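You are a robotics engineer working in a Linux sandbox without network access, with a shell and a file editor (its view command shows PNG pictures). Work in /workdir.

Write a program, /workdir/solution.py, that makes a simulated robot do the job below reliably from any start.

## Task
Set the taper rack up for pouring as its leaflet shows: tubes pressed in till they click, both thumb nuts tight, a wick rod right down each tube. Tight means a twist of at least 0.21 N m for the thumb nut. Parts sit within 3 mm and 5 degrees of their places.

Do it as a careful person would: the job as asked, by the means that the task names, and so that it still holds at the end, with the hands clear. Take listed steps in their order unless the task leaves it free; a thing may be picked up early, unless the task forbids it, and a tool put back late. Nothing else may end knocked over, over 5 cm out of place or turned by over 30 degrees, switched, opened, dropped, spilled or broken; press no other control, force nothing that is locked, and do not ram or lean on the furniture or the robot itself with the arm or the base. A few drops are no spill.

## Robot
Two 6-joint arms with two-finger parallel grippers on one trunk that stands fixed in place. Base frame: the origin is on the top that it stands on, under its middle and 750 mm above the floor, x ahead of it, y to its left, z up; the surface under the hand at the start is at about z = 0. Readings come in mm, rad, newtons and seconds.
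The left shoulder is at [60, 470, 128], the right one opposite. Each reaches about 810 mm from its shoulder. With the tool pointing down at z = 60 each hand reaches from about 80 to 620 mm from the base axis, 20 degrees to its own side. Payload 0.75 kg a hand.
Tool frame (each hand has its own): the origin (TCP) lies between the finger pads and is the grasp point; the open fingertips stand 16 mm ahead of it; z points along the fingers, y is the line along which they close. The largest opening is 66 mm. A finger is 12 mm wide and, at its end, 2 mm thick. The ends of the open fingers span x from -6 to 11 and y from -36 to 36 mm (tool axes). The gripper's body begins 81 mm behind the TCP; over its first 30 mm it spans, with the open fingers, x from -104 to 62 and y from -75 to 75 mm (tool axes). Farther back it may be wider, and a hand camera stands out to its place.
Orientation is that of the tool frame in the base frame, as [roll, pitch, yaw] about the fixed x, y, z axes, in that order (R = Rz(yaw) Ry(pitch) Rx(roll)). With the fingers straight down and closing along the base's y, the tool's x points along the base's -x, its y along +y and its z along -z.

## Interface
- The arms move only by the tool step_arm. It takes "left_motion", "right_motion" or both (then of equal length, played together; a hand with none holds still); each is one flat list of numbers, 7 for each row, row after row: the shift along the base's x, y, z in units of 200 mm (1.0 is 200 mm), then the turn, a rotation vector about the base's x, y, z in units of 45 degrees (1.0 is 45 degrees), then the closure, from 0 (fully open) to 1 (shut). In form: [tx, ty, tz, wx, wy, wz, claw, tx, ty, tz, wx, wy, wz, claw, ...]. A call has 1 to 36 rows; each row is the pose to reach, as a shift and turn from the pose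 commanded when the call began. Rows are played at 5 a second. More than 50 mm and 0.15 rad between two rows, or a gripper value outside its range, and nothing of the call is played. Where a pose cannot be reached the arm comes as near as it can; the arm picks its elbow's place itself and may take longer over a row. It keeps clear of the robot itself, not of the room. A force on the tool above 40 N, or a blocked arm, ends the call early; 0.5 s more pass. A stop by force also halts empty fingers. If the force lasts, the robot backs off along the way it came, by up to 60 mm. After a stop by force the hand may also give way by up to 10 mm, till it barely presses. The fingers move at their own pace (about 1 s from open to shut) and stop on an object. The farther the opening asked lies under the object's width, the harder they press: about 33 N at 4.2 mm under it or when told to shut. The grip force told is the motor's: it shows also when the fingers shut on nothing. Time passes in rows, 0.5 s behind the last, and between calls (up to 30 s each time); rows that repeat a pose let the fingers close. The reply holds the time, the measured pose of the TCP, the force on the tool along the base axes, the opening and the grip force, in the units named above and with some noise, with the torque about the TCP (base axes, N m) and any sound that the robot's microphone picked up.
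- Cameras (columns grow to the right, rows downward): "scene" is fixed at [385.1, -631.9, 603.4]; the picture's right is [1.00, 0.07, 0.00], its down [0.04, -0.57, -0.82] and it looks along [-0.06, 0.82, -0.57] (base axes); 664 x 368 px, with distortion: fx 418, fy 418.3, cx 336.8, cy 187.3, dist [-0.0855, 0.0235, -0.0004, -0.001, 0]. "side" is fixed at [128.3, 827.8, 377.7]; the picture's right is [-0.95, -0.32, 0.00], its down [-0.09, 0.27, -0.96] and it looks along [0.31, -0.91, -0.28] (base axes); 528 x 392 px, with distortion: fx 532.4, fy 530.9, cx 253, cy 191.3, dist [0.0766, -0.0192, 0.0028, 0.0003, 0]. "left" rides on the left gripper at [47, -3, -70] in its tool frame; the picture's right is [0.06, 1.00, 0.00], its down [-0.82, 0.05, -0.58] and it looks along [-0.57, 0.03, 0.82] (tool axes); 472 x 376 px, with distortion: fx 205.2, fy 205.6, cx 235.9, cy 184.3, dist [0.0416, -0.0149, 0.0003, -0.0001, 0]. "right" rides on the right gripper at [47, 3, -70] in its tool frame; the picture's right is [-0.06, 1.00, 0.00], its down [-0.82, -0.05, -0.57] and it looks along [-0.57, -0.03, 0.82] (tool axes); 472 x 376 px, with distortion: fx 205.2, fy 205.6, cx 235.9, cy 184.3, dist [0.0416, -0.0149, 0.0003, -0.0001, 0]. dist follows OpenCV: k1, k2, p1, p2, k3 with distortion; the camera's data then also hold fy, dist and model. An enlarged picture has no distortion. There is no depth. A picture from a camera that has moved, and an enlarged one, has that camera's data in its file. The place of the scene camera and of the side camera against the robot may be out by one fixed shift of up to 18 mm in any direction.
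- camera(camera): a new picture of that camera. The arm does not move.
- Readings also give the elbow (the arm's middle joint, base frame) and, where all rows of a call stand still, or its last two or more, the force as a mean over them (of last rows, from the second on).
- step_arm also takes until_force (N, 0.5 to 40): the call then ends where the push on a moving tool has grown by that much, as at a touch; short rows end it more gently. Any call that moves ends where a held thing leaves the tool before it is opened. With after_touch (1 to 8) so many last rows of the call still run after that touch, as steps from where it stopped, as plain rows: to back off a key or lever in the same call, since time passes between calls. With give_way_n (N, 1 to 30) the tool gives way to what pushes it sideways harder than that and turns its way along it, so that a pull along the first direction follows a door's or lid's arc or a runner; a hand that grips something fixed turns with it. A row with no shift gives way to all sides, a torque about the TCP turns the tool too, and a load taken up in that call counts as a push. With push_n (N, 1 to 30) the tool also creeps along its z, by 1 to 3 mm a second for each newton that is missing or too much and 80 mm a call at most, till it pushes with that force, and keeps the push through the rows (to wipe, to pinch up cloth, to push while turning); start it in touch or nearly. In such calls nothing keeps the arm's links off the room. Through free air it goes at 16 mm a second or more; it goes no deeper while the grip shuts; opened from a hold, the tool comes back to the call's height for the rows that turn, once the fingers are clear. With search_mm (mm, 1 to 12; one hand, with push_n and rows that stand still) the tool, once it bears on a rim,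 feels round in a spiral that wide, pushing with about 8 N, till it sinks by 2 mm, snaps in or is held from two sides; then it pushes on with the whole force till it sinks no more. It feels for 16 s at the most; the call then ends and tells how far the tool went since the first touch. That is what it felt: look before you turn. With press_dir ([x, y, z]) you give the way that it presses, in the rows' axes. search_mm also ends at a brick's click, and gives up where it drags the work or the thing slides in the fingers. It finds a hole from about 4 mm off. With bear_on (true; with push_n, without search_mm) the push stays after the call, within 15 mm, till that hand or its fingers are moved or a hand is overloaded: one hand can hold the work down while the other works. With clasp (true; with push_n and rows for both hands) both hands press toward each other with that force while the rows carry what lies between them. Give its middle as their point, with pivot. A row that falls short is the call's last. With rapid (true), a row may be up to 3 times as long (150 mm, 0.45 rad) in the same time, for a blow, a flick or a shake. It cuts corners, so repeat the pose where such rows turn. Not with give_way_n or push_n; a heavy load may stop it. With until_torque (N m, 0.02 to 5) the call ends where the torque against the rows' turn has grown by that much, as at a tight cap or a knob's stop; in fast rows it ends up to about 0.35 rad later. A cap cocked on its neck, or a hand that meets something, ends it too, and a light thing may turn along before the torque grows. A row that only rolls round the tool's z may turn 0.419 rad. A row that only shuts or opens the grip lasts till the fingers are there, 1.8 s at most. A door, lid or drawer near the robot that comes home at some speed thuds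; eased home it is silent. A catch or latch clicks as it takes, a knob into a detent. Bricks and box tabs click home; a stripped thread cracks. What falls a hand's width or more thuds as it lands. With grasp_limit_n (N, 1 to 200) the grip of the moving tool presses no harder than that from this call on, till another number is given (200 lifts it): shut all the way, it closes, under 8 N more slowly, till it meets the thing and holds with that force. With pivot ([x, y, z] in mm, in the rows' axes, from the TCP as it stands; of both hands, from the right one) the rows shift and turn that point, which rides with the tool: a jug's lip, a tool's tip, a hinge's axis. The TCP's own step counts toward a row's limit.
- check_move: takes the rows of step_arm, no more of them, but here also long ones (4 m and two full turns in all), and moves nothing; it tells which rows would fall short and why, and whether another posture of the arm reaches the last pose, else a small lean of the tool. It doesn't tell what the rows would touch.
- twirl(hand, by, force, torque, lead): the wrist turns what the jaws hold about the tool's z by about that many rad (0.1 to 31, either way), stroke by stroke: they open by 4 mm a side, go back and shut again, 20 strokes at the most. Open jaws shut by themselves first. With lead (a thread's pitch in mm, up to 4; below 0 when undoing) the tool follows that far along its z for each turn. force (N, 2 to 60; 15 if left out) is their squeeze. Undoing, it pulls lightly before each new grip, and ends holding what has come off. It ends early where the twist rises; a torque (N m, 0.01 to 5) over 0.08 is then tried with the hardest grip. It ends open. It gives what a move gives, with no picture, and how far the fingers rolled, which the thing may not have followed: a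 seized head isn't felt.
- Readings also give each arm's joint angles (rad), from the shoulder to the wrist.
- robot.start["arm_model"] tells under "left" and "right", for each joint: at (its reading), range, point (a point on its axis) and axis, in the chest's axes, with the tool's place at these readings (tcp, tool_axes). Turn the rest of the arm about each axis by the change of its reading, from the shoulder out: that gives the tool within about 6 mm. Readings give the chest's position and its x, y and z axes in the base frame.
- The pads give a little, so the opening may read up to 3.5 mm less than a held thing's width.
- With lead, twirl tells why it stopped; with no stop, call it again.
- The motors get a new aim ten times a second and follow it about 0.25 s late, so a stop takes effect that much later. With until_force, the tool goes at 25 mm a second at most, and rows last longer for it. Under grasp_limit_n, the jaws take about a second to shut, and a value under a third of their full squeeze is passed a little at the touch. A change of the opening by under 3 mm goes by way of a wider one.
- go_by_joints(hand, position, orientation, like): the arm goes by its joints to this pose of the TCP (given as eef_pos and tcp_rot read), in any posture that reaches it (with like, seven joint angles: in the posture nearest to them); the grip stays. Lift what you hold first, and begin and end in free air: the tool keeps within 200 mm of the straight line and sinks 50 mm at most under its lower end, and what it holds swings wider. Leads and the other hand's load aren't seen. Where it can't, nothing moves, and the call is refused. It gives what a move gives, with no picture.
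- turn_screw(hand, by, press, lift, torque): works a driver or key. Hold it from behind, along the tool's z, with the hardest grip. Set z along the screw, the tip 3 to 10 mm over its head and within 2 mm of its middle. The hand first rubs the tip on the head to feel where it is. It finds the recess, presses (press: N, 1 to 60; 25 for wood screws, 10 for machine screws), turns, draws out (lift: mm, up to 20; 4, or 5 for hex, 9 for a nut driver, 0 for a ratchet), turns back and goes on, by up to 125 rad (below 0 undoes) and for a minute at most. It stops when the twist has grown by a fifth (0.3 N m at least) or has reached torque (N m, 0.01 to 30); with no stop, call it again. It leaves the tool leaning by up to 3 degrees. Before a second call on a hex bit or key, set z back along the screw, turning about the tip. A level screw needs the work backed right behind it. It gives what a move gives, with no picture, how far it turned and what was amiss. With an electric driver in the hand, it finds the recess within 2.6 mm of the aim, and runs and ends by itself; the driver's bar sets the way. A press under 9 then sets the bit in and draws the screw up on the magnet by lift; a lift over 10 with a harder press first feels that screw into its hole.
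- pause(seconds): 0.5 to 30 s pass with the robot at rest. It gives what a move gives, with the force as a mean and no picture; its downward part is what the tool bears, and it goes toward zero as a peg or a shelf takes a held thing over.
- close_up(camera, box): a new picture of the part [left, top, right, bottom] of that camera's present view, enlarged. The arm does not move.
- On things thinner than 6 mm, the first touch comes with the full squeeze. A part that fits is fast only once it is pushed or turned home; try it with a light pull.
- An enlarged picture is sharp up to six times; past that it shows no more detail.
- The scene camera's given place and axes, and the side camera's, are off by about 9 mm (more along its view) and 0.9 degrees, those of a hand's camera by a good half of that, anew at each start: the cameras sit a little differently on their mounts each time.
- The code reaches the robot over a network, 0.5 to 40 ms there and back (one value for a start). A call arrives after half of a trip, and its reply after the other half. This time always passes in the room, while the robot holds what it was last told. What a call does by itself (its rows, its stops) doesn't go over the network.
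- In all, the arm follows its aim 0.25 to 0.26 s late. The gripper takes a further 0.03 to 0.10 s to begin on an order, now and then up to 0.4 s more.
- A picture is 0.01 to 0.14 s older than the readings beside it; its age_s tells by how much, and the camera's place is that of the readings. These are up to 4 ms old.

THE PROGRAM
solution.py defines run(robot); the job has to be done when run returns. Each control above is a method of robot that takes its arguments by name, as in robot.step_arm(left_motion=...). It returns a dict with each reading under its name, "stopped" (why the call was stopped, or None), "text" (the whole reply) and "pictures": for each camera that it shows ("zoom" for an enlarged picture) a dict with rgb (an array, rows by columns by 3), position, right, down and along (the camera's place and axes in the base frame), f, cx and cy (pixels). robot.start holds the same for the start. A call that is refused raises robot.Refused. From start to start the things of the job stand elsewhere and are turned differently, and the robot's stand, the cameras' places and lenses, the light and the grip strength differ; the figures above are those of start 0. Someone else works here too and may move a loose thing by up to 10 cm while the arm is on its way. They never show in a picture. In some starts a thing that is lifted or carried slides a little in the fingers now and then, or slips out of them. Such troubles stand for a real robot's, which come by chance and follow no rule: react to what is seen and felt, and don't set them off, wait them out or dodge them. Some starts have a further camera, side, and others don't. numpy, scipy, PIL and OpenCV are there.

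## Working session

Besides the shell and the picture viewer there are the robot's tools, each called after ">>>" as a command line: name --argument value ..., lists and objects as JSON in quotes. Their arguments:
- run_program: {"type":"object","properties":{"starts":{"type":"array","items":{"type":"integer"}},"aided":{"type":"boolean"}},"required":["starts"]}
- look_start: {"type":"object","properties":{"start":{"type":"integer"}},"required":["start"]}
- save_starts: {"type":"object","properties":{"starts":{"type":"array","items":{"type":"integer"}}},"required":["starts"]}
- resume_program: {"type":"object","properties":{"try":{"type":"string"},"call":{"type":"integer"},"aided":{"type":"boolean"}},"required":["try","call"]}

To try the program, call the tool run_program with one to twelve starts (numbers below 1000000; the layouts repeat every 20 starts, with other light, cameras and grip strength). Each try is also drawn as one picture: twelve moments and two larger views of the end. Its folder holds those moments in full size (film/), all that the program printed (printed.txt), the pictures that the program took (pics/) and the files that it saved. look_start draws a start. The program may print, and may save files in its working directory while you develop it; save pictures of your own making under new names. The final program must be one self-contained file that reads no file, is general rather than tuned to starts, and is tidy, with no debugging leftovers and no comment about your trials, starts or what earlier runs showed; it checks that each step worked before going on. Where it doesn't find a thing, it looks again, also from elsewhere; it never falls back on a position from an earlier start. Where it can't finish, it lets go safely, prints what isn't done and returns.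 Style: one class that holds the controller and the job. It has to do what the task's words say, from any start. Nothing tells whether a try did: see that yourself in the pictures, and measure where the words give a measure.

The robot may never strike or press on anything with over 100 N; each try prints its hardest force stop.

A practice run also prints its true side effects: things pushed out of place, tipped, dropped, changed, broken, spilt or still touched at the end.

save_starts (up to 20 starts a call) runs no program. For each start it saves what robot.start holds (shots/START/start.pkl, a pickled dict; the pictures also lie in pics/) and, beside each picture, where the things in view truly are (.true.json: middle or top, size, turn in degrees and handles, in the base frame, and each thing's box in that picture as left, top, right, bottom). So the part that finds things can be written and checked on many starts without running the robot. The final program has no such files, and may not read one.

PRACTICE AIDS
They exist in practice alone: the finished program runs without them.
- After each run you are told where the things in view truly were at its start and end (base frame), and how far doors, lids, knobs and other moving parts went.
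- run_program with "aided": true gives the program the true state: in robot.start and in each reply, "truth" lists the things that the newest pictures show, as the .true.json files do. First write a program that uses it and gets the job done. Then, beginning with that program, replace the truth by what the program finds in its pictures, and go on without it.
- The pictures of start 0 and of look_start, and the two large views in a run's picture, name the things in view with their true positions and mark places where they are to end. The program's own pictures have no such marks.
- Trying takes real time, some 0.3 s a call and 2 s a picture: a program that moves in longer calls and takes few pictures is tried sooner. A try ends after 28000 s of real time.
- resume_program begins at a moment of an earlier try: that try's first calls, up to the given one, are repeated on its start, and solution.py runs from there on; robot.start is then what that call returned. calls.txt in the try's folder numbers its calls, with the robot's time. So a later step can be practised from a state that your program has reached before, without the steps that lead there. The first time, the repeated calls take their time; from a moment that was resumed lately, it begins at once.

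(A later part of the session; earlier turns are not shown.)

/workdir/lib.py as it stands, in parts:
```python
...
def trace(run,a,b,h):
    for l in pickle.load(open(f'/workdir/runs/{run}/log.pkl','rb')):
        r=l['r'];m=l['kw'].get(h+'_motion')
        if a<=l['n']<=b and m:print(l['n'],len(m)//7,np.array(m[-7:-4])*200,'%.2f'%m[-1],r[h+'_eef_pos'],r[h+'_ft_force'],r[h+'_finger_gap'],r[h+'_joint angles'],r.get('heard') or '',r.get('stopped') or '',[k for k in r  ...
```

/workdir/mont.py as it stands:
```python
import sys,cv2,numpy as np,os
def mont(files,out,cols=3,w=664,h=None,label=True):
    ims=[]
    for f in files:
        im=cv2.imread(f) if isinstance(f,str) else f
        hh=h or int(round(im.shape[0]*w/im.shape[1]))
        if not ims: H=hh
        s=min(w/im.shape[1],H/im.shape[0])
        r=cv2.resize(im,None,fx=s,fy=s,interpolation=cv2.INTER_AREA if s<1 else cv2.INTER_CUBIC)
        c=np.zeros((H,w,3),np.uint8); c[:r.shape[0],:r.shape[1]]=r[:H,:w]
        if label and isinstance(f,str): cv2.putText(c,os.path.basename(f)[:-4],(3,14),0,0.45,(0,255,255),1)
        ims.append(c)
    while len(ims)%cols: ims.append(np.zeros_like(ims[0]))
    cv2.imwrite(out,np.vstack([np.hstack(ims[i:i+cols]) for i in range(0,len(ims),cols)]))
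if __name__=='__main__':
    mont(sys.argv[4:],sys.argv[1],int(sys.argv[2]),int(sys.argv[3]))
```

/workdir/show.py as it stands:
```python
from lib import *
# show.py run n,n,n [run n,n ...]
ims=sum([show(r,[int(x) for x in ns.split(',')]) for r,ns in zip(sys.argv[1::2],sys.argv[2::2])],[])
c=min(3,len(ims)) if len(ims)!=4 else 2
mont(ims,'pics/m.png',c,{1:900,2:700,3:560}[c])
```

```bash
cd /workdir && cat src/7more.py src/7zrun.py
```

```text
    # Tubes and rods: taken from their block, or from where they have fallen

    def plan_pick(self, arm, part, places, tilt):
        """Cost, number and tool pose of the handiest of these upright parts, for a tool at this tilt."""
        plans = []
        for k, where in enumerate(places):
            poses = self.around(arm, carry(where, UP * part.holds[0]), [tilt])
            cost, goal = self.best_pose(arm, poses, part.gaps[0], self.obstacles(axis=where[:3, 3]), 590, 40)
            plans.append((cost + reach(arm, where[:3, 3]) / 200, k, goal))
        return min(plans, key=lambda plan: plan[0])

    def plan_hole(self, arm, part, holes, tilt, hold):
        """Cost, x and tool pose for letting go, at one of the holes, of a part held at this tilt and height."""
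        plans, points = [], self.obstacles()
        for x in holes:
            poses = self.around(arm, carry(self.where(self.rack), (x, 0, part.level + hold)), [tilt], part.span)
            cost, goal = self.best_pose(arm, poses, part.gaps[1], points, part.most, part.headroom)
            plans.append((cost + 3 * (x != holes[0]), x, goal))
        return min(plans, key=lambda plan: plan[0])

    def plan_fetch(self, block, x):
        """The arm and the tilt for bringing a part from its block to a hole."""
        part, best = block.part, (np.inf, self.nearest_arm(self.where(block)[:3, 3]), block.part.tilts[0])
        places = [self.where(block) @ pose(slot) for slot in block.filled or block.slots]
        for arm, tilt in itertools.product(self.arms, part.tilts):
            cost = self.plan_hole(arm, part, [x], tilt, part.holds[0])[0]
            if cost < best[0]:
                best = min(best, (cost + self.plan_pick(arm, part, places, tilt)[0], arm, tilt), key=lambda plan: plan[0])
        return best[1:]

    def retrieve(self, part, holes, last):
        """Takes up a fallen part so that it can go into one of the holes, if need be after laying it in the open.
        Unless it is the last, it is left for later if it is hard to find or to get at."""
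        hold = part.holds[:2][-1]
        choices = {arm.hand: [(self.plan_hole(arm, part, holes, tilt, hold)[0], tilt, hold) for tilt in part.tilts]
                   for arm in self.arms}
        for _ in range(3):
            where = self.seek(part, last)
            if where is None:
                return False
            cost, goal, arm = min(((*self.plan_grip(arm, part, where, choices[arm.hand]), arm) for arm in self.arms),
                                  key=lambda plan: plan[0])
            if cost < 10:
                self.pick_up(arm, part, where, goal)
                return True
            cost, goal, arm = self.plan_shift(part, where)
            if goal is None or cost > 10 and not last:
                return False
            self.pick_up(arm, part, where, goal)
            taker = min(self.arms, key=lambda arm: choices[arm.hand][-1][0])
            self.lay_down(arm, taker, (part.tilts[-1], hold))
        return False

    def fetch(self, block, holes):
        part, (arm, tilt) = block.part, self.plan_fetch(block, holes[0])
        found = self.standing(block, self.revisit(arm, block))[:len(holes)]
        if len(found) == len(holes):
            self.lost.pop(part.name, None)
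        if len(found) in (0, len(holes)) or part.name in self.lost:
            block.filled = [slot for slot, _ in found]
        if (part.name in self.lost or not found) and self.retrieve(part, holes, not found):
            return
        if not found:
            raise RuntimeError(f'no further {part.name} is to be had')
        _, k, pick = self.plan_pick(arm, part, [where for _, where in found], tilt)
        if pick is None:
            raise RuntimeError(f'the {block.name} is out of reach')
        others = [slot for slot in block.filled if slot != found[k][0]]
        block.filled = others
        try:
            self.grasp(arm, pick, part.gaps[0], part, found[k][1])
        finally:
            block.filled = others if arm.load else others + [found[k][0]]
        self.lift(arm, 45)

    def take(self, block, done):
        """Sees to it that a hand holds a tube or rod; returns the arm, a hole that is not done and the pose for it."""
        arm = self.nearest_arm(self.where(block)[:3, 3])
        holes = sorted(set(HOLES) - set(done), key=lambda x: -reach(arm, carry(self.where(self.rack), (x, 0, 0))))
        if not self.carrier():
            self.fetch(block, holes)
        arm = self.carrier()
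        if arm.load.source is None or arm.load.tries:
            self.check_lean(arm)
        _, x, goal = self.plan_hole(arm, block.part, holes, lean_of(arm.load.held) / DEG, inv(arm.load.held)[2, 3])
        if goal is None:
            self.put_back(arm)
            raise RuntimeError(f'the rack is out of reach with the {block.part.name} held like this')
        return arm, x, goal

    def fell_home(self, part, done, check):
        """Tells whether a part that has been lost has fallen into one of its places that are not done."""
        if part.name not in self.lost or self.carrier():
            return False
        arm = self.nearest_arm(self.rack.pose[:3, 3])
        self.inspect(arm, self.rack)
        if any(not arm.load and check(arm, x) for x in HOLES if x not in done):
            del self.lost[part.name]
        return part.name not in self.lost

    # Tubes

    def check_tube(self, arm, x):
        """Tells whether a tube stands in the hole at x; press_tubes sees to its click."""
        if self.check_seat(arm, TUBE, x, TUBE_TOP + 2, about(TUBE.tip, spread((2, 2, 0.01), (0.7, 0.7, 2)))) is None:
            return False
        self.tubes_in.append(x)
        self.add_to_rack(TUBE, x, TUBE_TOP)
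        return True

    def set_tube(self):
        if self.fell_home(TUBE, self.tubes_in, self.check_tube):
            return
        if not self.carrier():
            self.swing_rack()
        arm, x, goal = self.take(self.tube_block, self.tubes_in)
        seat, ahead = self.where(self.rack) @ pose((x, 0, BASE_TOP)), unit(goal[:3, 0] * (-1, -1, 0))
        over = leaned(arm, self.upright(arm, goal, raised(seat, 28)), self.tip(arm))
        backs = np.linspace(0, 2 * max(0, lean_of(arm.load.held) / DEG - 25), 4)
        view = self.best_pose(arm, [(-back / 20, pose(-back * ahead) @ over) for back in backs], 22, self.obstacles(), 600)[1]
        self.fly(arm, over if view is None else view, until_force=10)
        shots = self.look_at_rack(arm, carry(seat, surface([box((-50, -50, 0), (50, 50, 0)), drum(0, 0, 0, 125, 12)])))
        self.check_load(arm, shots, spread((3, 3, 0.01), (2, 2, 6)))
        seat, latched = pose(ahead * (0, -1, -3, 2, -5, 4)[arm.load.tries % 6]) @ self.on_rack(x, BASE_TOP), self.latched
        if np.linalg.norm((carry(self.tool(arm), self.tip(arm)) - seat[:3, 3])[:2]) > 12:
            self.travel(arm, leaned(arm, self.upright(arm, goal, raised(seat, 20)), self.tip(arm)), 10, until_force=10)
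        self.settle(arm, self.upright(arm, goal, raised(seat, 4)), self.tip(arm))
        arm.load.tries += 1
        for depth, force in ((26, 9), (16, 12)):
            self.sink(arm, depth, force)
            if self.latched > latched:
                self.tubes_in.append(x)
                self.add_to_rack(TUBE, x, TUBE_TOP)
                return self.release(arm, TUBE.gaps[1])
        raise RuntimeError('the tube does not click in')

    def press_tube(self, x):
        """Presses with the fingertips on a tube's rod, or else on its rim."""
        tips, (top, gap) = np.array([3.0, 0.0, 16.0]), (ROD_TOP, 2) if x in self.rods_in else (TUBE_TOP, 13)
        arm = self.nearest_arm(self.on_rack(x, 0)[:3, 3])
        self.inspect(arm, self.rack)
        point = self.on_rack(x, top + 3)[:3, 3]
        poses = [(cost, goal @ pose(-tips)) for cost, goal in self.around(arm, point, range(0, 31, 3), 90)]
        goal = self.best_pose(arm, poses, gap, self.obstacles(axis=point), 590, 12)[1]
        if goal is None:
            raise RuntimeError('a tube is out of reach')
        arm.claw = 1 - gap / 66
        self.fly(arm, leaned(arm, raised(goal, 25), tips))
        self.settle(arm, raised(goal, 9), tips)
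        self.sink(arm, 24, 11)
        self.lift(arm, 40)

    def press_tubes(self):
        """Presses the tubes, under the trough only by their rods, till as many clicks hold as there are tubes.
        One that this pops out is pressed again."""
        for x in (self.rods_in if self.trough_on else self.tubes_in)[::-1]:
            latched = self.latched
            if latched >= len(self.tubes_in):
                return
            for _ in range(4):
                self.press_tube(x)
                if self.latched >= latched:
                    break
        if self.latched < len(self.tubes_in):
            raise RuntimeError('a tube stands loose')

    # Trough

    def plan_ends(self, arm, where, held):
        """Cost and tool pose for a trough that lies like this in the fingers to be there, either way round."""
        poses = self.facing(arm, [where @ flat(0, 0, yaw) @ inv(held) for yaw in (0, np.pi)])
        high = where[2, 3] > 50
        return self.best_pose(arm, poses, 60, self.obstacles(but=self.trough) - 50 * UP * high, 580, 45 * high)

    def plan_trough(self, arms, where):
        """The arm and its pose for taking the trough from there, such that it can also set it on the rack."""
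        plans = []
        for arm, tilt in itertools.product(arms, (0, 8, 16, 24)):
            held = inv(pose((0, 0, 21), tool_axes(0, tilt * DEG)))
            cost, pick = self.plan_ends(arm, where, held)
            plans.append((cost + self.plan_ends(arm, raised(self.where(self.rack), SHOULDER_TOP), held)[0] + tilt / 30, arm, pick))
        cost, arm, pick = min(plans, key=lambda plan: plan[0])
        if np.isinf(cost):
            raise RuntimeError('the trough is out of reach')
        return arm, pick

    def take_trough(self, arm, where):
        self.grasp(arm, self.plan_trough([arm], where)[1], 62, TROUGH, where, self.trough)
        self.trough.pose = None
        self.lift(arm, 45)

    def check_trough(self, arm):
        """Tells whether the trough lies on the posts' shoulders; one that sits higher on the rack is taken up again."""
        where = self.check_seat(arm, TROUGH, 0, SHOULDER_TOP, spread((3, 4, 1.5), (3, 3, 8)))
        if where is None:
            return False
        off = carry(inv(self.on_rack(0, SHOULDER_TOP)) @ where, [(x, 0, 0) for x in POSTS]) - np.outer(POSTS, (1, 0, 0))
        if np.abs(off).max() > 3:
            self.take_trough(arm, where)
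            return False
        self.add_to_rack(TROUGH, 0, SHOULDER_TOP)
        self.trough_on, self.rack.focus = True, 80
        return True

    def set_trough(self):
        trough = self.trough
        if trough.pose is None and not self.carrier():
            arm = self.nearest_arm(self.rack.pose[:3, 3])
            self.view(arm, self.on_rack(0, SHOULDER_TOP)[:3, 3], 220, bearing(arm, self.rack.pose[:3, 3]))
            if self.check_trough(arm):
                return
            if not arm.load:
                self.suppose(trough, (*self.lost.pop('trough', self.rack.pose[:3, 3])[:2], 0), (50, 50, 1))
                self.inspect(self.nearest_arm(self.where(trough)[:3, 3]), trough)
        if not self.carrier():
            arm = self.plan_trough(self.arms, self.where(trough))[0]
            self.revisit(arm, trough)
            self.take_trough(arm, trough.pose)
        arm, ends, cov = self.carrier(), [(x, 0, 0) for x in POSTS], spread((0.5, 3, 0.5), (2, 0.5, 2))
        shown = self.check_load(arm, self.inspect(arm, self.rack)[:1], cov)
        held, seat = arm.load.held, self.on_rack(0, SHOULDER_TOP)
        goals = self.facing(arm, [seat @ flat(0, 0, yaw) @ inv(held) for yaw in (0, np.pi)])
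        goal = self.best_pose(arm, goals, 60, self.obstacles() - 50 * UP, 598, 30)[1]
        arm.load.tries += 1
        if goal is None or arm.load.tries > 3:
            self.put_back(arm)
            raise RuntimeError('the trough does not get onto the rack held like this')
        if not shown:
            raise RuntimeError('the trough does not show in the fingers')
        self.fly(arm, raised(goal, 36))
        self.settle(arm, raised(goal, 27), carry(held, ends), 0.6)
        self.sink(arm, 18, 6)
        self.check_load(arm, [self.shoot(arm)], cov)
        holes = carry(inv(seat) @ self.tool(arm) @ arm.load.held, ends)
        if holes[:, 2].max() > 16 or np.linalg.norm(holes[:, :2].mean(0)) > 6:
            raise RuntimeError('the trough does not go down over the studs')
        self.release(arm, 62)
        if not self.check_trough(arm):
            raise RuntimeError('the trough does not lie on the posts')

    # Thumb nuts

    def plan_nut(self, arm, nut, tilts):
        poses = self.around(arm, carry(nut.pose, (0, 0, 20.5)), tilts)
        return self.best_pose(arm, poses, 42, self.obstacles(but=nut), 595, 20)

    def take_nut(self, arm, nut, tilts):
        self.revisit(arm, nut)
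        goal = self.plan_nut(arm, nut, tilts)[1]
        if goal is None:
            raise RuntimeError('a nut is out of reach')
        self.grasp(arm, goal, 42, NUT, nut.pose, nut)
        nut.pose = None
        self.lift(arm, 45)

    def note_nut(self, where):
        nut = next(nut for nut in self.nuts if nut.pose is None)
        self.suppose(nut, (*where[:2, 3], 0), (4, 4, 0.1))
        nut.pose = self.where(nut)
        self.lost.pop('nut', None)
        return nut

    def right_nut(self, taker, last):
        """Finds a fallen nut and, grip by grip, stands it upright on the table."""
        for _ in range(6):
            where = self.seek(NUT, last)
            if where is None:
                return
            if where[2, 2] > 0.97 and abs(where[2, 3]) < 5:
                self.note_nut(where)
                return
            _, goal, arm = self.plan_shift(NUT, where)
            if goal is None:
                return
            self.pick_up(arm, NUT, where, goal)
            if where[2, 2] < -0.5:
                self.lay_down(arm, arm, (50, NUT.holds[0]))
            else:
                self.lay_down(arm, taker)

    def fetch_nut(self, arm):
        """Takes a nut straight from above; one that cannot be had like that is first set down in the open."""
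        known = sum(nut.pose is not None for nut in self.nuts)
        if known + len(self.nuts_on) < len(POSTS) and ('nut' in self.lost or not known):
            self.right_nut(arm, not known)
        rated = [(self.plan_nut(arm, nut, [0])[0], reach(arm, nut.pose[:3, 3]), nut) for nut in self.nuts if nut.pose is not None]
        if not rated:
            raise RuntimeError('no further nut is to be had')
        cost, _, nut = min(rated, key=lambda entry: 1000 * (entry[0] > 4) + entry[1])
        if cost > 4:
            tilts = (0, 10, 20, 30, 38, -15, -30)
            helper = min(self.arms, key=lambda helper: self.plan_nut(helper, nut, tilts)[0])
            self.take_nut(helper, nut, tilts)
            nut = self.note_nut(self.lay_down(helper, arm))
        self.take_nut(arm, nut, [0])

    def face_stud(self, arm, x):
        """Looks at a stud from close by; returns the hand's axes for the work on it, and the shots."""
        top = carry(self.where(self.rack), (x, 0, STUD_TOP))
        azimuth = bearing(arm, top) + wrap(heading(self.where(self.rack)[:3, 1]) - bearing(arm, top), np.pi)
        self.view(arm, top, 150, azimuth)
        self.take_aim(arm)
        return tool_axes(azimuth), self.look_at_rack(arm, top + surface([box((-40, -40, -12), (40, 40, -12))]))

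    def true_up(self, x, seen):
        """Puts a stud's estimate on the axis that was seen: the trough's play skews the fit of the whole rack."""
        self.rack.pose = pose((seen - self.on_rack(x, STUD_TOP))[:3, 3] * (1, 1, 0)) @ self.rack.pose

    def over_stud(self, arm, x, z):
        return carry(inv(self.on_rack(x, z)) @ self.tool(arm), self.tip(arm))[2]

    def start_nut(self, arm, x):
        """Puts a nut on the plain end of a stud; returns the height of its underside."""
        axes, shots = self.face_stud(arm, x)
        cov = spread((0.3, 0.3, 0.01), (1, 1, 0.2))
        seen, share = self.spot(stud_shape(), self.on_rack(x, STUD_TOP), [cov], shots[::-1], self.rack)
        if share > 0.55:
            self.true_up(x, seen)
        self.check_load(arm, [self.shoot_load(arm)], spread((2, 2, 0.01), 2))
        aside = np.array([(0, 0, 0), (0, 0, 0), (1, 0, 0), (-1, 0, 0), (0, 1, 0), (0, -1, 0)][arm.load.tries % 6])
        goal = self.upright(arm, pose(axes=axes), pose(axes @ aside) @ self.on_rack(x, STUD_TOP))
        if goal[2, 2] > -np.cos(8 * DEG):
            self.lay_down(arm, arm)
            raise RuntimeError('the nut has swung in the fingers')
        try:
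            self.travel(arm, leaned(arm, raised(goal, 14), self.tip(arm), 600), 10)
            self.settle(arm, raised(goal, 4), self.tip(arm), 0.6)
            arm.load.tries += 1
            self.sink(arm, 14, 6, 0.8)
        finally:
            if not arm.load:  # a nut that slips out here may land on the stud; resume_nut looks for it there
                self.nuts_on.append(x)
        height = self.over_stud(arm, x, STUD_TOP)
        if height > -2.2:
            raise RuntimeError('the nut does not go on its stud')
        if height < -8:
            self.lift(arm, 35)
            self.lay_down(arm, arm)
            raise RuntimeError('the nut meets no thread')
        self.nuts_on.append(x)
        if abs(self.tip(arm)[0]) > 2:  # turning a nut that is off the wrist's axis would pull it off the stud
            self.release(arm, 42)
            return self.resume_nut(arm, x)
        arm.load = None
        return STUD_TOP - 4

    def resume_nut(self, arm, x, aside=0.0):
        """Brings the open fingers round a nut that is on its stud, that far along the tool's x from the wrist's
        axis; returns the height of its underside."""
        axes = self.face_stud(arm, x)[0]
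        where = self.check_seat(arm, NUT, x, PLATE_TOP + 3, spread((2, 2, 0.01), (1, 1, 5)))
        if where is None:
            self.nuts_on.remove(x)
            self.lost['nut'] = self.on_rack(x, 0)[:3, 3]
            raise RuntimeError('the nut is no longer on its stud')
        bottom = max(PLATE_TOP, carry(inv(self.rack.pose), where[:3, 3])[2])
        self.true_up(x, where @ pose(10 * UP))
        goal, arm.claw = pose(self.on_rack(x, bottom + 20.5)[:3, 3] - aside * axes[:, 0], axes), 1 - 46 / 66
        self.travel(arm, leaned(arm, raised(goal, 25), self.tip(arm), 600), 10)
        self.travel(arm, goal, 6, until_force=10)
        self.settle(arm, goal, self.tip(arm), 0.6)
        return bottom

    def wrist_room(self, arm, way):
        """How far the last joint can still turn clockwise (way 1) or back (way -1), with that sign."""
        return 2.8 * way - np.sign(arm.axes[ROLL] @ arm.tool[:3, 2]) * self.angles(arm)[ROLL]

    def check_nut_grip(self, arm):
        if not 23.5 < self.sense(arm, 'finger_gap') < 31:
            raise RuntimeError('the nut is not between the fingers')

    def stroke(self, arm, angle, pace, force, twist):
        """Grips a nut with that force and turns it on; tells whether that twist has stopped the turn."""
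        self.jaws(arm, 0, grasp_limit_n=force)
        self.check_nut_grip(arm)
        stopped = self.roll(arm, angle, pace, until_torque=twist)['stopped']
        self.check_nut_grip(arm)
        self.jaws(arm, 42)
        return bool(stopped)

    def run_down(self, arm, x, bottom):
        """Spins a nut down with a light grip, stroke by stroke, till it meets the trough."""
        while True:
            angle = self.wrist_room(arm, 1)
            stopped = self.stroke(arm, angle, 0.41, 10, 0.1 if bottom < PLATE_TOP + 2 else 0.3)
            bottom -= angle * PITCH / (2 * np.pi)
            if stopped or bottom < PLATE_TOP - 1.5:
                return self.lift(arm, 45)
            self.roll(arm, self.wrist_room(arm, -1), 0.41)
            above = self.over_stud(arm, x, max(bottom - 0.5, PLATE_TOP) + 4.5)
            self.step(arm, [np.r_[np.zeros(5), -np.clip(above, -1.0, 2.2)]])

    def tighten(self, arm, x):
        """Short strokes with the full grip and the nut in the middle of the pads, till it has borne a twist over the
        one asked for. A weak grip slips before the first marks are reached, but takes the nut a little further."""
        for mark in TWIST_MARKS:
            if self.resume_nut(arm, x, PAD_MIDDLE) > PLATE_TOP + 2.5:
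                raise RuntimeError('the nut is not yet down on the trough')
            self.relax(arm)
            tight = self.stroke(arm, self.rng.uniform(0.68, 0.83), 0.28, 200, mark)
            self.lift(arm, 45)
            if tight:
                return
        raise RuntimeError('the nut does not get tight')

    def set_nut(self):
        free = set(self.nuts_on if len(self.nuts_on) > len(self.nuts_tight) else POSTS) - set(self.nuts_tight)
        x = min(free, key=lambda x: reach(self.left, carry(self.where(self.rack), (x, 0, 0))))
        arm = self.nearest_arm(carry(self.where(self.rack), (x, 0, 0)))
        if self.carrier() and not arm.load:
            self.lay_down(self.carrier(), arm)
        if x not in self.nuts_on and not arm.load:
            self.fetch_nut(arm)
        self.run_down(arm, x, self.resume_nut(arm, x) if x in self.nuts_on else self.start_nut(arm, x))
        self.tighten(arm, x)
        where = self.check_seat(arm, NUT, x, PLATE_TOP, spread((1, 1, 0.01), (1, 1, 5)))
        if where is None or carry(inv(self.rack.pose), where[:3, 3])[2] > PLATE_TOP + 2.5:
            raise RuntimeError('the nut does not sit on the trough')
        self.nuts_tight.append(x)
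        self.add_to_rack(NUT, x, PLATE_TOP)

    # Wick rods

    def check_rod(self, arm, x):
        """Tells whether a rod is right down the tube at x; one that stands higher is drawn out again."""
        where = self.check_seat(arm, ROD, x, ROD_TOP, spread((2, 2, 0.01), (2.5, 2.5, 7)))
        if where is None:
            return False
        if carry(inv(self.rack.pose), where[:3, 3])[2] < ROD_TOP + 6:
            self.rods_in.append(x)
            self.add_to_rack(ROD, x, ROD_TOP)
            return True
        pick = min((self.plan_pick(arm, ROD, [where], tilt) for tilt in ROD.tilts), key=lambda plan: plan[0])[2]
        if pick is not None:
            self.grasp(arm, pick, ROD.gaps[1], ROD, where)
            arm.load.source = None
            self.lift(arm, 90)
        return False

    def set_rod(self):
        if self.fell_home(ROD, self.rods_in, self.check_rod):
            return
        arm, x, goal = self.take(self.rod_block, self.rods_in)
        tilt = min(lean_of(arm.load.held), 35 * DEG)
        self.view(arm, carry(self.where(self.rack), (x, 0, TUBE_TOP)), 185 / np.cos(tilt + 0.2), heading(goal[:3, 2]), tilt)
        self.check_load(arm, [self.look_at_rack(arm)[0], self.shoot_load(arm)], spread((0.6, 0.6, 0.01), (1, 1, 3)), 0)
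        goal, held = self.upright(arm, goal, self.on_rack(x, TUBE_TOP)), arm.load.held
        path = [leaned(arm, raised(goal, z), carry(held, (0, 0, -ROD_LENGTH - 0.7 * min(z, 0))), 572)
                for z in np.linspace(14, ROD.level - ROD_LENGTH - TUBE_TOP, 19)]
        self.fly(arm, leaned(arm, raised(path[0], 18), self.tip(arm)))
        self.settle(arm, path[0], self.tip(arm), 1.0)
        arm.load.tries += 1
        if not self.descend(arm, path, 8):
            raise RuntimeError('the rod met something on the way down')
        self.release(arm, ROD.gaps[1])
        if lean_of(held) > 42 * DEG:
            self.inspect(arm, self.rack)
        if not self.check_rod(arm, x):
            self.lost['rod'] = self.on_rack(x, 0)[:3, 3]
            raise RuntimeError('the rod is not down its tube')

    # The job

    def recover(self):
        """Frees fingers that hold nothing of their own accord, and takes the hands up and away from the mast."""
        for arm in self.arms:
            if not arm.load and arm.claw == 1 and self.sense(arm, 'finger_gap') > 3:
                self.jaws(arm, self.sense(arm, 'finger_gap') + 12, grasp_limit_n=200)
            self.rise(arm)
            if np.linalg.norm(self.tool(arm)[:2, 3]) < 200:
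                self.travel(arm, leaned(arm, pose((90, 0, 0)) @ self.tool(arm)))

    def persist(self, step, tries=15):
        for count in range(1, tries + 1):
            try:
                if count > 1:
                    self.recover()
                return step()
            except (RuntimeError, np.linalg.LinAlgError) as mishap:
                if count == tries:
                    raise RuntimeError(str(mishap)) from mishap
                print(f'Trying again: {mishap}.')

    def attempt(self, step, tries):
        """Like persist, for a step that can be made up for later."""
        try:
            self.persist(step, tries)
        except RuntimeError as mishap:
            print(f'Left for later: {mishap}.')

    def finish(self):
        if self.carrier():
            self.put_back(self.carrier())
        for arm in self.arms:
            self.park(arm)

    def run(self):
        try:
            self.persist(self.survey, 3)
            for step, count in ((self.set_tube, 4), (self.set_trough, 1), (self.set_nut, 2), (self.set_rod, 4)):
                for _ in range(count):
                    self.persist(step)
                    self.attempt(self.press_tubes, 2)
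            self.persist(self.press_tubes, 4)
        except RuntimeError as mishap:
            print(f'Giving up: {mishap}.')
        try:
            self.recover()
            self.persist(self.finish, 3)
        except RuntimeError as mishap:
            print(f'The hands are not parked: {mishap}.')
        missing = {'tubes to click in': len(HOLES) - min(self.latched, len(self.tubes_in)),
                   'trough to put on': 1 - self.trough_on, 'nuts to tighten': len(POSTS) - len(self.nuts_tight),
                   'rods to put in': len(HOLES) - len(self.rods_in)}
        left = ', '.join(f'{count} {what}' for what, count in missing.items() if count)
        print(f'Not done: {left}.' if left else 'The rack is set up.')
```

```bash
cd /workdir && grep -v "TRUE\|  spot\|over stud" runs/042_start158/out.txt | cut -c1-220 | awk '/set_rod/{f=1} f' | head -60; cat src/8dev.py; cat lib.py
```

```text
#512 t946 ===== set_rod
#516 t954 locate left rod block True 0.85 [ 411.86 -102.54    3.02] moved [-0.16 -0.12 -0.03 -0.81 -0.95  0.4 ]
#523 t963   settle 2 [ 0.1  -0.06 -1.18] stretch 571 tilt 30
#525 t967   grasp miss [-0.23  0.15  0.35  0.01  1.78 -1.38] held [-5.82  0.12 -9.62]
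#526 t969   lift 45 [-0.31 -0.28 -0.11 -0.03 -0.58 50.22] gap 8.4 grip 31.1 F [-2.5  4.4 -2.3]
#530 t974 locate left rack True 0.80 [321.89 111.76  87.64] moved [-0.09 -0.01  0.03 -0.16  0.22  0.44]
#531 t974   load 0.72 [ 0.05 -0.08  0.   -0.15  0.39 -0.02] tip [57.13 -1.35 99.54] lean 29.8
#535 t982   settle 2 [ 0.51 -0.07 -1.68] stretch 410 tilt 30
#537 t986   descend True [-0.1   0.08  0.63  0.71  0.42 -0.5 ]
#539 t990   lift 45 [-0.51 -0.26 -0.12 -1.78 -0.07 46.1 ] gap 25.7 grip 0.0 F [ 1.2 -1.  -2.5]
seat rod 60 [1.1 0.4 1.7]
#541 t990 ===== set_rod
#545 t996 locate right rod block True 0.95 [ 411.77 -102.4     2.9 ] moved [-0.06  0.06 -0.16 -0.01  0.04 -1.68]
#550 t1003   settle 1 [-0.56  0.2   0.2 ] stretch 376 tilt 45
#552 t1006   grasp miss [ 0.4   0.13 -0.1  -3.28 -2.25 -1.75] held [-6.53  0.3  -7.48]
#553 t1009   lift 45 [-0.47  0.53 -0.29 -1.06 -0.8  42.08] gap 7.5 grip 30.8 F [ 0.8  0.1 -5.7]
#557 t1013 locate right rack True 0.76 [322.36 110.88  87.42] moved [-0.2   0.24 -0.1  -2.64 -1.66 -1.69]
#558 t1013   load 0.75 [ 1.2   0.29  0.    0.37 -0.05  0.61] tip [80.29 -1.36 82.97] lean 44.0
Trying again: the hand met something in its way.
#561 t1019 ===== set_rod
Trying again: the arm does not get where it should.
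#563 t1022 ===== set_rod
#566 t1022 locate right rack True 0.87 [322.53 111.01  87.25] moved [-0.17  0.05 -0.11 -0.13 -1.11 -0.32]
#567 t1022   load 0.51 [-0.18 -0.01 -0.   -0.58  0.62  0.13] tip [80.51 -0.94 82.59] lean 44.0
#571 t1031   settle 2 [-0.18  0.56  3.02] stretch 570 tilt 45
#575 t1037   descend True [ 0.02 -0.06  0.25 -1.87  0.74 -1.89]
#577 t1041   lift 45 [ 0.58 -0.73 -0.3   3.39 -0.29 55.05] gap 25.9 grip 0.0 F [-0.2  1.6 -2.4]
#580 t1044 locate right rack True 0.85 [322.41 111.58  87.42] moved [ 0.04 -0.09  0.16  0.93  0.41  0.4 ]
seat rod 20 None
Trying again: the rod is not down its tube.
#582 t1044 ===== set_rod
#586 t1052 locate left rack True 0.81 [321.89 111.25  87.43] moved [-0.18 -0.08  0.01 -0.13 -0.16  0.07]
seat rod -60 None
seat rod -20 None
seat rod 20 None
#596 t1060 locate right rod block False 0.10 [ 411.35 -102.07    2.69] moved [ 0.01  0.    0.06 -0.48  0.04  0.1 ]
#600 t1066 locate right rod block False 0.34 [224. 128.  78.] moved [-0.   -0.03  8.97 46.58  4.12  0.19]
#606 t1079 locate right rod block False 0.44 [236.  68.  72.] moved [ -0.01   0.01  14.72 -23.91 -51.36   0.06]
#612 t1092 locate right rod block False 0.48 [264.  40.  60.] moved [ -0.02  -0.01  -2.7   17.18 -39.92  -0.  ]
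#619 t1108 locate right rod block True 0.59 [ 80.03 470.8   79.66] moved [ 0.01 -0.1  -4.35 60.24 -5.94  0.84]
#624 t1118 locate right rod block False 0.33 [260. 108.  72.] moved [ 0.    0.01  0.29  0.67 -0.55  0.01]
#628 t1125 locate right rod block False 0.51 [ 376. -348.   84.] moved [ -0.06  -0.01   6.15  -8.86 -47.59   0.52]
#630 t1129 locate right rod block True 0.56 [347.92 129.31  62.88] moved [ -0.01  -0.01   2.88  62.15 -56.87   0.07]
#634 t1137 locate right rod block False 0.50 [ 384. -328.   18.] moved [ -0.02   0.04  -7.24   3.18 -36.15  -0.06]
#642 t1147 locate right rod block True 0.61 [ 390.45 -348.3     0.09] moved [-0.02  0.13  0.1   1.98 -0.36 -0.35]
#651 t1162 locate right rod block False 0.39 [240.  92.  72.] moved [  0.    -0.01  15.83  15.45 -40.42   0.03]
#655 t1168 locate right rod block False 0.49 [ 380. -356.   84.] moved [ -0.07  -0.     5.4   -4.   -42.49   0.22]
Trying again: the rod block is not to be seen.
#655 t1168 ===== set_rod
#659 t1173 locate left rack True 0.81 [321.82 111.27  87.46] moved [-0.11 -0.05  0.04  0.23 -0.39 -0.01]
seat rod -60 None
seat rod -20 None
seat rod 20 None
#670 t1181 locate right rod block True 0.62 [ 390.18 -355.9     0.12] moved [-0.01  0.15  0.13  1.68  0.07 -0.31]
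#677 t1192 locate right rod block False 0.34 [236.  68.  72.] moved [ -0.     0.    12.26   2.97 -45.05  -0.04]
#683 t1205 locate right rod block False 0.39 [256.  44.  78.] moved [  0.    -0.01   9.54 -13.33 -14.8   -0.01]
Trying again: the arm does not get where it should.
#689 t1221 ===== set_rod
#693 t1230 locate left rack True 0.80 [321.74 111.31  87.46] moved [-0.11 -0.03 -0.    0.16 -0.38 -0.  ]
seat rod -60 None


import pickle,time,traceback
np.set_printoptions(precision=2,suppress=True,linewidth=200)
U6=np.r_[[1/DEG]*3,1,1,1]
class Dev(Job):
    def __init__(s,robot,ck=None):
        s.log=[];s.pics=[];s.t0=time.time();s.n=0;s.fits=[];s.quiet=0;s.cnt={}
        if ck: s.__dict__.update(pickle.loads(ck));s.robot=robot;print('resumed',s.n,robot.start.get('clock'),s.reading['clock'])
        else: Job.__init__(s,robot)
        s.log.append(dict(name='start',kw={},r={k:v for k,v in robot.start.items() if k!='pictures'},n=s.n))
    def say(s,*a):print(f'#{s.n} t{s.reading["clock"]:.0f}',*a)
    def check(s,name):
        s.say('CHECKPOINT',name)
        pickle.dump({k:v for k,v in s.__dict__.items() if k not in('robot','log','pics','fits','t0')},open(f'ck_{name}.pkl','wb'))
    def call(s,name,**kw):
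        s.n+=1;r=Job.call(s,name,**kw)
        s.log.append(dict(name=name,kw=kw,r={k:v for k,v in r.items() if k!='pictures'},n=s.n))
        for c,p in r.get('pictures',{}).items():
            s.pics.append(dict(p,hand=kw.get('camera'),n=s.n,tag=getattr(s,'tag',None),r={k:v for k,v in s.reading.items() if k not in('pictures','text')}))
        s.truths(r)
        if r.get('stopped') or r.get('heard'):s.say('  ',name,'STOP',str(r.get('stopped')).split('; the commanded')[0].replace('the force on the tool changed by as much as was asked','until_force'),'HEARD',r.get('heard'))
        return r
    def shoot(s,arm,points=None):
        sh=Job.shoot(s,arm,points);sh['n']=s.n;s.pics[-1].update(mount=arm.mount,camera=s.camera(sh));return sh
    def fit(s,shape,expected,cov,shots,blockers=(),slides=()):
        f=Job.fit(s,shape,expected,cov,shots,blockers,slides);s.share=f[1];s.moved=twist_of(inv(expected)@f[0])*U6
        s.fits.append(dict(shape=shape,expected=expected,cov=cov,ns=[x['n'] for x in shots],blockers=blockers,seen=f[0],share=f[1],who=traceback.extract_stack()[-2].name));return f
    def locate(s,thing,shots,*a,**k):
        ok=Job.locate(s,thing,shots,*a,**k);s.say('locate',shots[0]['arm'].hand,thing.name,ok,'%.2f'%s.share,s.state[thing.index]*[1,1,1/DEG],'moved',s.moved);return ok
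    def spot(s,*a,**k):
        r=Job.spot(s,*a,**k);s.say('  spot %.2f'%s.share,s.moved);return r
    def check_load(s,arm,*a,**k):
        r=Job.check_load(s,arm,*a,**k);s.say('  load %.2f'%s.share,s.moved,'tip',s.tip(arm),'lean %.1f'%(lean_of(arm.load.held)/DEG));return r
    def check_lean(s,arm):
        a=lean_of(arm.load.held);Job.check_lean(s,arm);W=s.tool(arm)@arm.load.held
        s.say('  lean %.1f -> %.1f'%(a/DEG,lean_of(arm.load.held)/DEG),'centre',carry(W,arm.load.part.middle),'tilt %.1f'%(np.arccos(W[2,2])/DEG))
    def descend(s,arm,path,f):
        r=Job.descend(s,arm,path,f);s.say('  descend',r,apart(path[-1],s.tool(arm))*U6);return r
    def settle(s,arm,goal,points,*a,**k):
        n=s.n;Job.settle(s,arm,goal,points,*a,**k);s.say('  settle',s.n-n,(carry(s.tool(arm),points)-carry(goal,points)).ravel(),'stretch %.0f tilt %.0f'%(stretch(arm,goal),np.arccos(min(1,-goal[2,2]))/DEG))
    def lift(s,arm,h,*a,**k):
        T=s.tool(arm);Job.lift(s,arm,h,*a,**k);s.say('  lift',h,apart(T,s.tool(arm))*U6,'gap',s.sense(arm,'finger_gap'),'grip',s.sense(arm,'gripper_force'),'F',s.sense(arm,'ft_force'))
    def grasp(s,arm,goal,*a,**k):
        Job.grasp(s,arm,goal,*a,**k);nm=arm.load.part.name;s.cnt[nm]=s.cnt.get(nm,0)+1;s.pending=list(s.drops.get((nm,s.cnt[nm]),()));s.say('  grasp miss',apart(goal,s.tool(arm))*U6,'held',arm.load.held[:3,3])
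    def sink(s,arm,*a,**k):
        T=s.tool(arm);r=Job.sink(s,arm,*a,**k);s.say('  sink',a,apart(T,s.tool(arm))[3:],'F',s.sense(arm,'ft_force'),'latched',s.latched);return r
    def true_up(s,x,seen):
        s.stud=x;s.say('  true_up',carry(inv(s.on_rack(x,STUD_TOP)),seen[:3,3]));Job.true_up(s,x,seen)
    def check_nut_grip(s,arm):
        s.say('  over stud',carry(inv(s.on_rack(getattr(s,'stud',115),PLATE_TOP))@s.tool(arm),s.tip(arm)),'gap',s.sense(arm,'finger_gap'),'grip',s.sense(arm,'gripper_force'));Job.check_nut_grip(s,arm)
    def check_seat(s,arm,part,x,z,cov):
        r=Job.check_seat(s,arm,part,x,z,cov);print('seat',part.name,x,None if r is None else carry(inv(s.on_rack(x,z)),r[:3,3]).round(1));return r
    def scan(s,part,point,*a):
        t=time.time();r=Job.scan(s,part,point,*a);s.say('  scan',part.name,point,a,'%.1fs'%(time.time()-t),*['%.2f %s %s;'%(c,carry(w,part.middle).round(),w[:3,2]) for c,w in r[0][:4]]);return r
    def confirm(s,part,point):
        r=Job.confirm(s,part,point);s.say('  confirm',None if r is None else (carry(r,part.middle),r[:3,2]));return r
    def plan_grip(s,arm,part,where,ch):
        t=time.time();r=Job.plan_grip(s,arm,part,where,ch);s.say('  plan_grip',arm.hand,len(ch),'%.1f'%r[0],None if r[1] is None else ('lean %.0f tilt %.0f'%(lean_of(inv(r[1])@where)/DEG,np.arccos(min(1,-r[1][2,2]))/DEG),(inv(where)@r[1])[:3,3]),'%.1fs'%(time.time()-t));return r
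    def set_down(s,arm,goal,*a):
        s.say('  set_down',arm.hand,goal[:3,3],goal[:3,2]);r=Job.set_down(s,arm,goal,*a);s.say('  down at',r[:3,3],r[:3,2]);return r
    drops={};pending=None
    def glide(s,arm,end,pace,**k):
        if arm.load and s.pending:
            s.pending[0]-=1
            if s.pending[0]<0:
                f=s.pending[1];s.pending=None;a=s.angles(arm);Job.glide(s,arm,a+f*(end-a),pace,**k)
                print('forced drop',arm.load.part.name,s.tool(arm)[:3,3].round());s.jaws(arm,arm.load.part.width+20);s.call('pause',seconds=.5);s.jaws(arm,0)
        return Job.glide(s,arm,end,pace,**k)
    def roll(s,arm,angle,*a,**k):
        r=Job.roll(s,arm,angle,*a,**k)
        if angle>0:s.tell(arm,'stroke %.1f roll %.0f %s'%(angle,np.degrees(s.angles(arm)[5]),[t['yaw'] for t in s.reading.get('truth',[]) if t['name']=='rack base' or t['name']=='thumb nut' and np.linalg.norm(t['centre']-s.read(arm)[:3,3])<40]))
        return r
    def tighten(s,arm,x):
        n=len(s.log);r=Job.tighten(s,arm,x);m=[l['kw']['until_torque'] for l in s.log[n:] if 'until_torque' in l['kw']];print('twist',m[-1:],r);return r
    def persist(s,step,*a,**k):
        def wrapped():
            if hasattr(step,'__name__') and (step.__name__!='press_tubes' or s.latched<len(s.tubes_in)):s.say('=====',step.__name__)
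            return step()
        return Job.persist(s,wrapped,*a,**k)
    def truths(s,r):
        for t in r.get('truth',[]):
            k=(t['name'],tuple(t['centre']),t['tilt'])
            if k not in s.__dict__.setdefault('seen_truth',set()):
                s.seen_truth.add(k)
                if s.n>40:print('      TRUE',t['name'],t['centre'],t['yaw'],t['tilt'],t['foot_top_z'])
    def tell(s,a,tag):
        s.say('  ',tag,'F',s.sense(a,'ft_force'),'M',s.sense(a,'moment'),'gap',s.sense(a,'finger_gap'))
    def true(s,*names):
        for t in s.call('camera',camera='scene').get('truth',[]):
            if t['name'] in names:print('   TRUE',t['name'],t['centre'],t['yaw'],t['tilt'],t['foot_top_z'])
    def save(s):
        for p in s.pics:p['rgb']=cv2.imencode('.png',p['rgb'])[1]
        pickle.dump(s.log,open('log.pkl','wb'));pickle.dump(s.pics,open('pics.pkl','wb'));pickle.dump(s.fits,open('fits.pkl','wb'))
CK=None
def run(robot):
    import io,contextlib
    s=Dev(robot,CK);out=io.StringIO();res='ok'
    with contextlib.redirect_stdout(out):
        try: res=experiment(s) or res
        except Exception as e: print(traceback.format_exc());res=repr(e)
    open('out.txt','w').write(out.getvalue());s.save();print(res,'wall %.0f clock %.0f'%(time.time()-s.t0,s.reading['clock']),'latched',s.latched,*[l for l in out.getvalue().split('\n') if l[:1].isalpha() and not l.startswith('seat')],sep=' | ')
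import pickle,time,glob,sys,json
exec(compile(''.join(open(_f).read() for _f in sorted(glob.glob('/workdir/src/[1-7]*.py'))),'src','exec'))
from mont import mont
np.set_printoptions(precision=2,suppress=True,linewidth=200)
def gam(p,g=.7):return np.ascontiguousarray((255*(p['rgb'][:,:,::-1]/255.)**g).astype('u1'))
def rd(r,h):return pose(r[h+'_eef_pos'],Rotation.from_euler('xyz',r[h+'_tcp_rot']).as_matrix())
def load(run):return pickle.load(open(f'/workdir/runs/{run}/log.pkl','rb')),pickle.load(open(f'/workdir/runs/{run}/pics.pkl','rb'))
def load(run):
    P=pickle.load(open(f'/workdir/runs/{run}/pics.pkl','rb'))
    for p in P:
        if p['rgb'].ndim<3:p['rgb']=cv2.imdecode(p['rgb'],1)
    return pickle.load(open(f'/workdir/runs/{run}/log.pkl','rb')),P
def shot_of(p):
    s=dict(p,image=p['rgb'].astype('f4'),zoom=p['f']/205.2);s['mask']=finger_mask(s,p['mount'],p['r'][p['hand']+'_finger_gap']);return s
def draw(p,items,s=2):
    im=cv2.resize(gam(p,.65),None,fx=s,fy=s,interpolation=cv2.INTER_CUBIC)
    for (shape,seen,bl),col in zip(items,[(0,255,0),(255,0,255),(255,255,0),(0,0,255),(0,255,255)]*9):
        X=carry(seen,visible_edges(shape,seen,bl)[0]);X=X[in_view(p,X)]
        for u in pixels(p,X):cv2.circle(im,(int(round((u[0]+.5)*s-.5)),int(round((u[1]+.5)*s-.5))),1,col,-1)
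    cv2.putText(im,str(p['n']),(5,25),0,.9,(0,255,255),2);return im
def show(run,ns,cols=3,w=620,out='pics/m.png'):
    L,P=load(run);F=pickle.load(open(f'/workdir/runs/{run}/fits.pkl','rb'))
    return [draw(shot_of(p),[(f['shape'],f['seen'],f['blockers']) for f in F if p['n'] in f['ns']]) if 'mount' in p else gam(p) for p in P if p['n'] in ns]
def ofit(shape,e,cov,shots,bl=()):
    rng=np.random.default_rng(0)
    st=[e]+search(shape,e,cov,shots[0],bl,rng);b=max((refine(shape,x,e,cov,shots[:1],bl) for x in st),key=lambda f:f[1])
    return refine(shape,b[0],e,cov,shots,bl)
def tune(mk,x0,cases,steps=(.5,.25,.1)):
    x=np.array(x0,float);sc=lambda x:np.mean([refine(mk(*x),st,e,c,sh,bl)[1] for st,e,c,sh,bl in cases]);b=sc(x);print('start',b)
    for d in steps:
        for _ in range(4):
            imp=0
            for i in range(len(x)):
                for sg in(1,-1):
                    y=x.copy();y[i]+=sg*d;v=sc(y)
                    if v>b+1e-4:x,b,imp=y,v,1
            if not imp:break
    print(x,b);return x
def trace(run,a,b,h):
    for l in pickle.load(open(f'/workdir/runs/{run}/log.pkl','rb')):
        r=l['r'];m=l['kw'].get(h+'_motion')
        if a<=l['n']<=b and m:print(l['n'],len(m)//7,np.array(m[-7:-4])*200,'%.2f'%m[-1],r[h+'_eef_pos'],r[h+'_ft_force'],r[h+'_finger_gap'],r[h+'_joint angles'],r.get('heard') or '',r.get('stopped') or '',[k for k in r if not k.startswith(('left_','right_','chest','text','stopped','clock','heard','left j','right j'))])
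```

```bash
cd /workdir && export OMP_NUM_THREADS=1 OPENBLAS_NUM_THREADS=1 && python3 -c "
from lib import *
trace('042_start158',548,580,'right')
" | cut -c1-260; cat runs/042_start158/printed.txt | cut -c1-300 | tail; ls runs/042_start158; python3 show.py 042_start158 556,558,565,567,579,581,595
```

```text
550 8 [-4.32 -1.7  -9.21] 0.61 [380.8, -132.5, 159.8] [1.0, -0.4, 1.2] 26.0 [0.962, 0.021, 0.0, 1.977, -0.728, 0.557, 0.99]   []
551 7 [  1.47  -0.27 -34.19] 0.61 [382.4, -132.8, 125.3] [-0.1, 0.0, 2.2] 26.0 [0.958, 0.077, 0.0, 2.042, -0.888, 0.468, 1.176]   []
552 2 [0. 0. 0.] 1.00 [383.1, -133.1, 124.7] [1.0, 0.5, 3.5] 7.5 [0.956, 0.079, 0.0, 2.042, -0.892, 0.464, 1.182]   []
553 8 [-0.48  0.74 62.84] 1.00 [380.8, -133.8, 166.7] [0.8, 0.1, -5.7] 7.5 [0.956, 0.01, 0.0, 1.962, -0.677, 0.579, 0.944]   []
554 5 [ -2.17  -0.1  111.95] 1.00 [381.3, -129.2, 278.2] [1.0, 1.3, -5.6] 7.5 [0.96, -0.054, 0.0, 1.651, -0.449, 0.901, 0.649]   []
555 10 [-104.03  156.34  -17.27] 1.00 [278.2, 22.7, 271.5] [-2.1, -4.1, -5.0] 7.5 [1.147, 0.243, 0.0, 1.218, 0.024, 1.094, -0.049]   []
559 5 [ 43.76 103.05   2.06] 1.00 [321.8, 126.1, 269.8] [-2.5, -7.2, -6.5] 7.5 [1.154, 0.609, 0.0, 0.719, 0.016, 1.04, -0.045]   []
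560 3 [-3.32 -2.83  5.76] 1.00 [320.6, 128.2, 268.5] [1.8, 4.6, 0.3] 7.5 [1.154, 0.586, 0.0, 0.777, 0.024, 0.977, -0.044]   []
561 8 [  2.78   3.32 -60.81] 1.00 [323.4, 126.5, 267.1] [-1.0, -2.7, 19.8] 7.4 [1.15, 0.546, 0.0, 0.869, 0.017, 0.883, -0.042]   []
562 6 [ -45.43 -113.55   28.85] 1.00 [275.0, 19.3, 244.9] [1.9, 6.6, 1.1] 7.2 [1.155, 0.257, 0.0, 1.267, 0.005, 1.087, -0.047]   []
563 3 [ 2.46  5.85 18.31] 1.00 [275.1, 19.9, 269.1] [-1.7, -3.7, -2.9] 7.2 [1.155, 0.278, 0.0, 1.148, 0.005, 1.199, -0.047]   []
564 2 [ 0.23 -4.49 21.11] 1.00 [277.9, 18.7, 282.6] [2.1, 4.7, 2.3] 7.2 [1.147, 0.223, 0.0, 1.215, 0.014, 1.101, -0.051]   []
568 6 [ 43.98 113.16 -27.  ] 1.00 [322.0, 127.0, 260.5] [-2.1, -6.5, -3.3] 7.2 [1.15, 0.607, 0.0, 0.749, 0.031, 1.019, -0.051]   []
569 2 [-0.79 -4.3  14.89] 1.00 [323.2, 127.5, 261.1] [3.8, 8.1, 2.7] 7.2 [1.15, 0.592, 0.0, 0.785, 0.024, 0.976, -0.051]   []
570 8 [  0.38   4.56 -53.56] 1.00 [322.5, 128.5, 224.5] [-0.6, -2.7, -1.3] 7.2 [1.15, 0.593, 0.0, 0.89, 0.026, 0.901, -0.044]   []
571 9 [ 0.44 -0.41 10.4 ] 1.00 [322.5, 128.2, 237.9] [0.4, 1.6, 1.0] 7.2 [1.15, 0.586, 0.0, 0.866, 0.024, 0.915, -0.051]   []
572 12 [  1.25   1.72 -53.24] 1.00 [323.4, 129.7, 183.0] [0.9, 1.9, 1.7] 7.2 [1.152, 0.602, 0.0, 1.012, 0.023, 0.778, -0.052]   []
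573 7 [  0.66   0.61 -30.25] 1.00 [323.8, 130.9, 159.2] [-0.2, 0.6, 4.1] 7.2 [1.15, 0.607, 0.0, 1.087, 0.031, 0.684, -0.054]   []
574 1 [ 0.44 -0.36 -6.5 ] 1.00 [323.4, 131.5, 156.7] [-0.1, 0.9, 5.4] 7.2 [1.154, 0.609, 0.0, 1.093, 0.023, 0.672, -0.051]   []
575 1 [ 0.9  -0.95 -4.02] 1.00 [322.4, 131.3, 150.8] [-0.9, -0.5, 3.9] 7.2 [1.154, 0.618, 0.0, 1.093, 0.028, 0.677, -0.056]   []
576 2 [0. 0. 0.] 0.61 [322.2, 129.2, 141.2] [-1.6, -2.9, 0.0] 25.9 [1.152, 0.628, 0.0, 1.093, 0.035, 0.693, -0.061]   []
577 8 [-0.09 -2.11 77.09] 0.61 [325.3, 128.5, 196.3] [-0.2, 1.6, -2.4] 25.9 [1.148, 0.607, 0.0, 0.953, 0.021, 0.841, -0.054]   []
578 16 [-32.91 -81.15  32.45] 0.00 [293.5, 48.7, 239.2] [1.6, 0.5, -1.0] 66.1 [1.164, 0.541, 0.0, 0.794, -0.047, 1.44, 1.178]   []
ok | wall 1839 clock 1950 | latched | 4 | drops {('tube', 4): (1, 0.3), ('nut', 1): (2, 0.69)} | forced drop tube [420. 328. 167.] | Trying again: the tube has left the fingers. | slide -35 | forced drop nut [299. 213. 188.] | Trying again: the nut has left the fingers. | Trying again: the nut has l
calls.txt
film
film.png
fits.pkl
log.pkl
out.txt
pics
pics.pkl
printed.txt
solution.py
```

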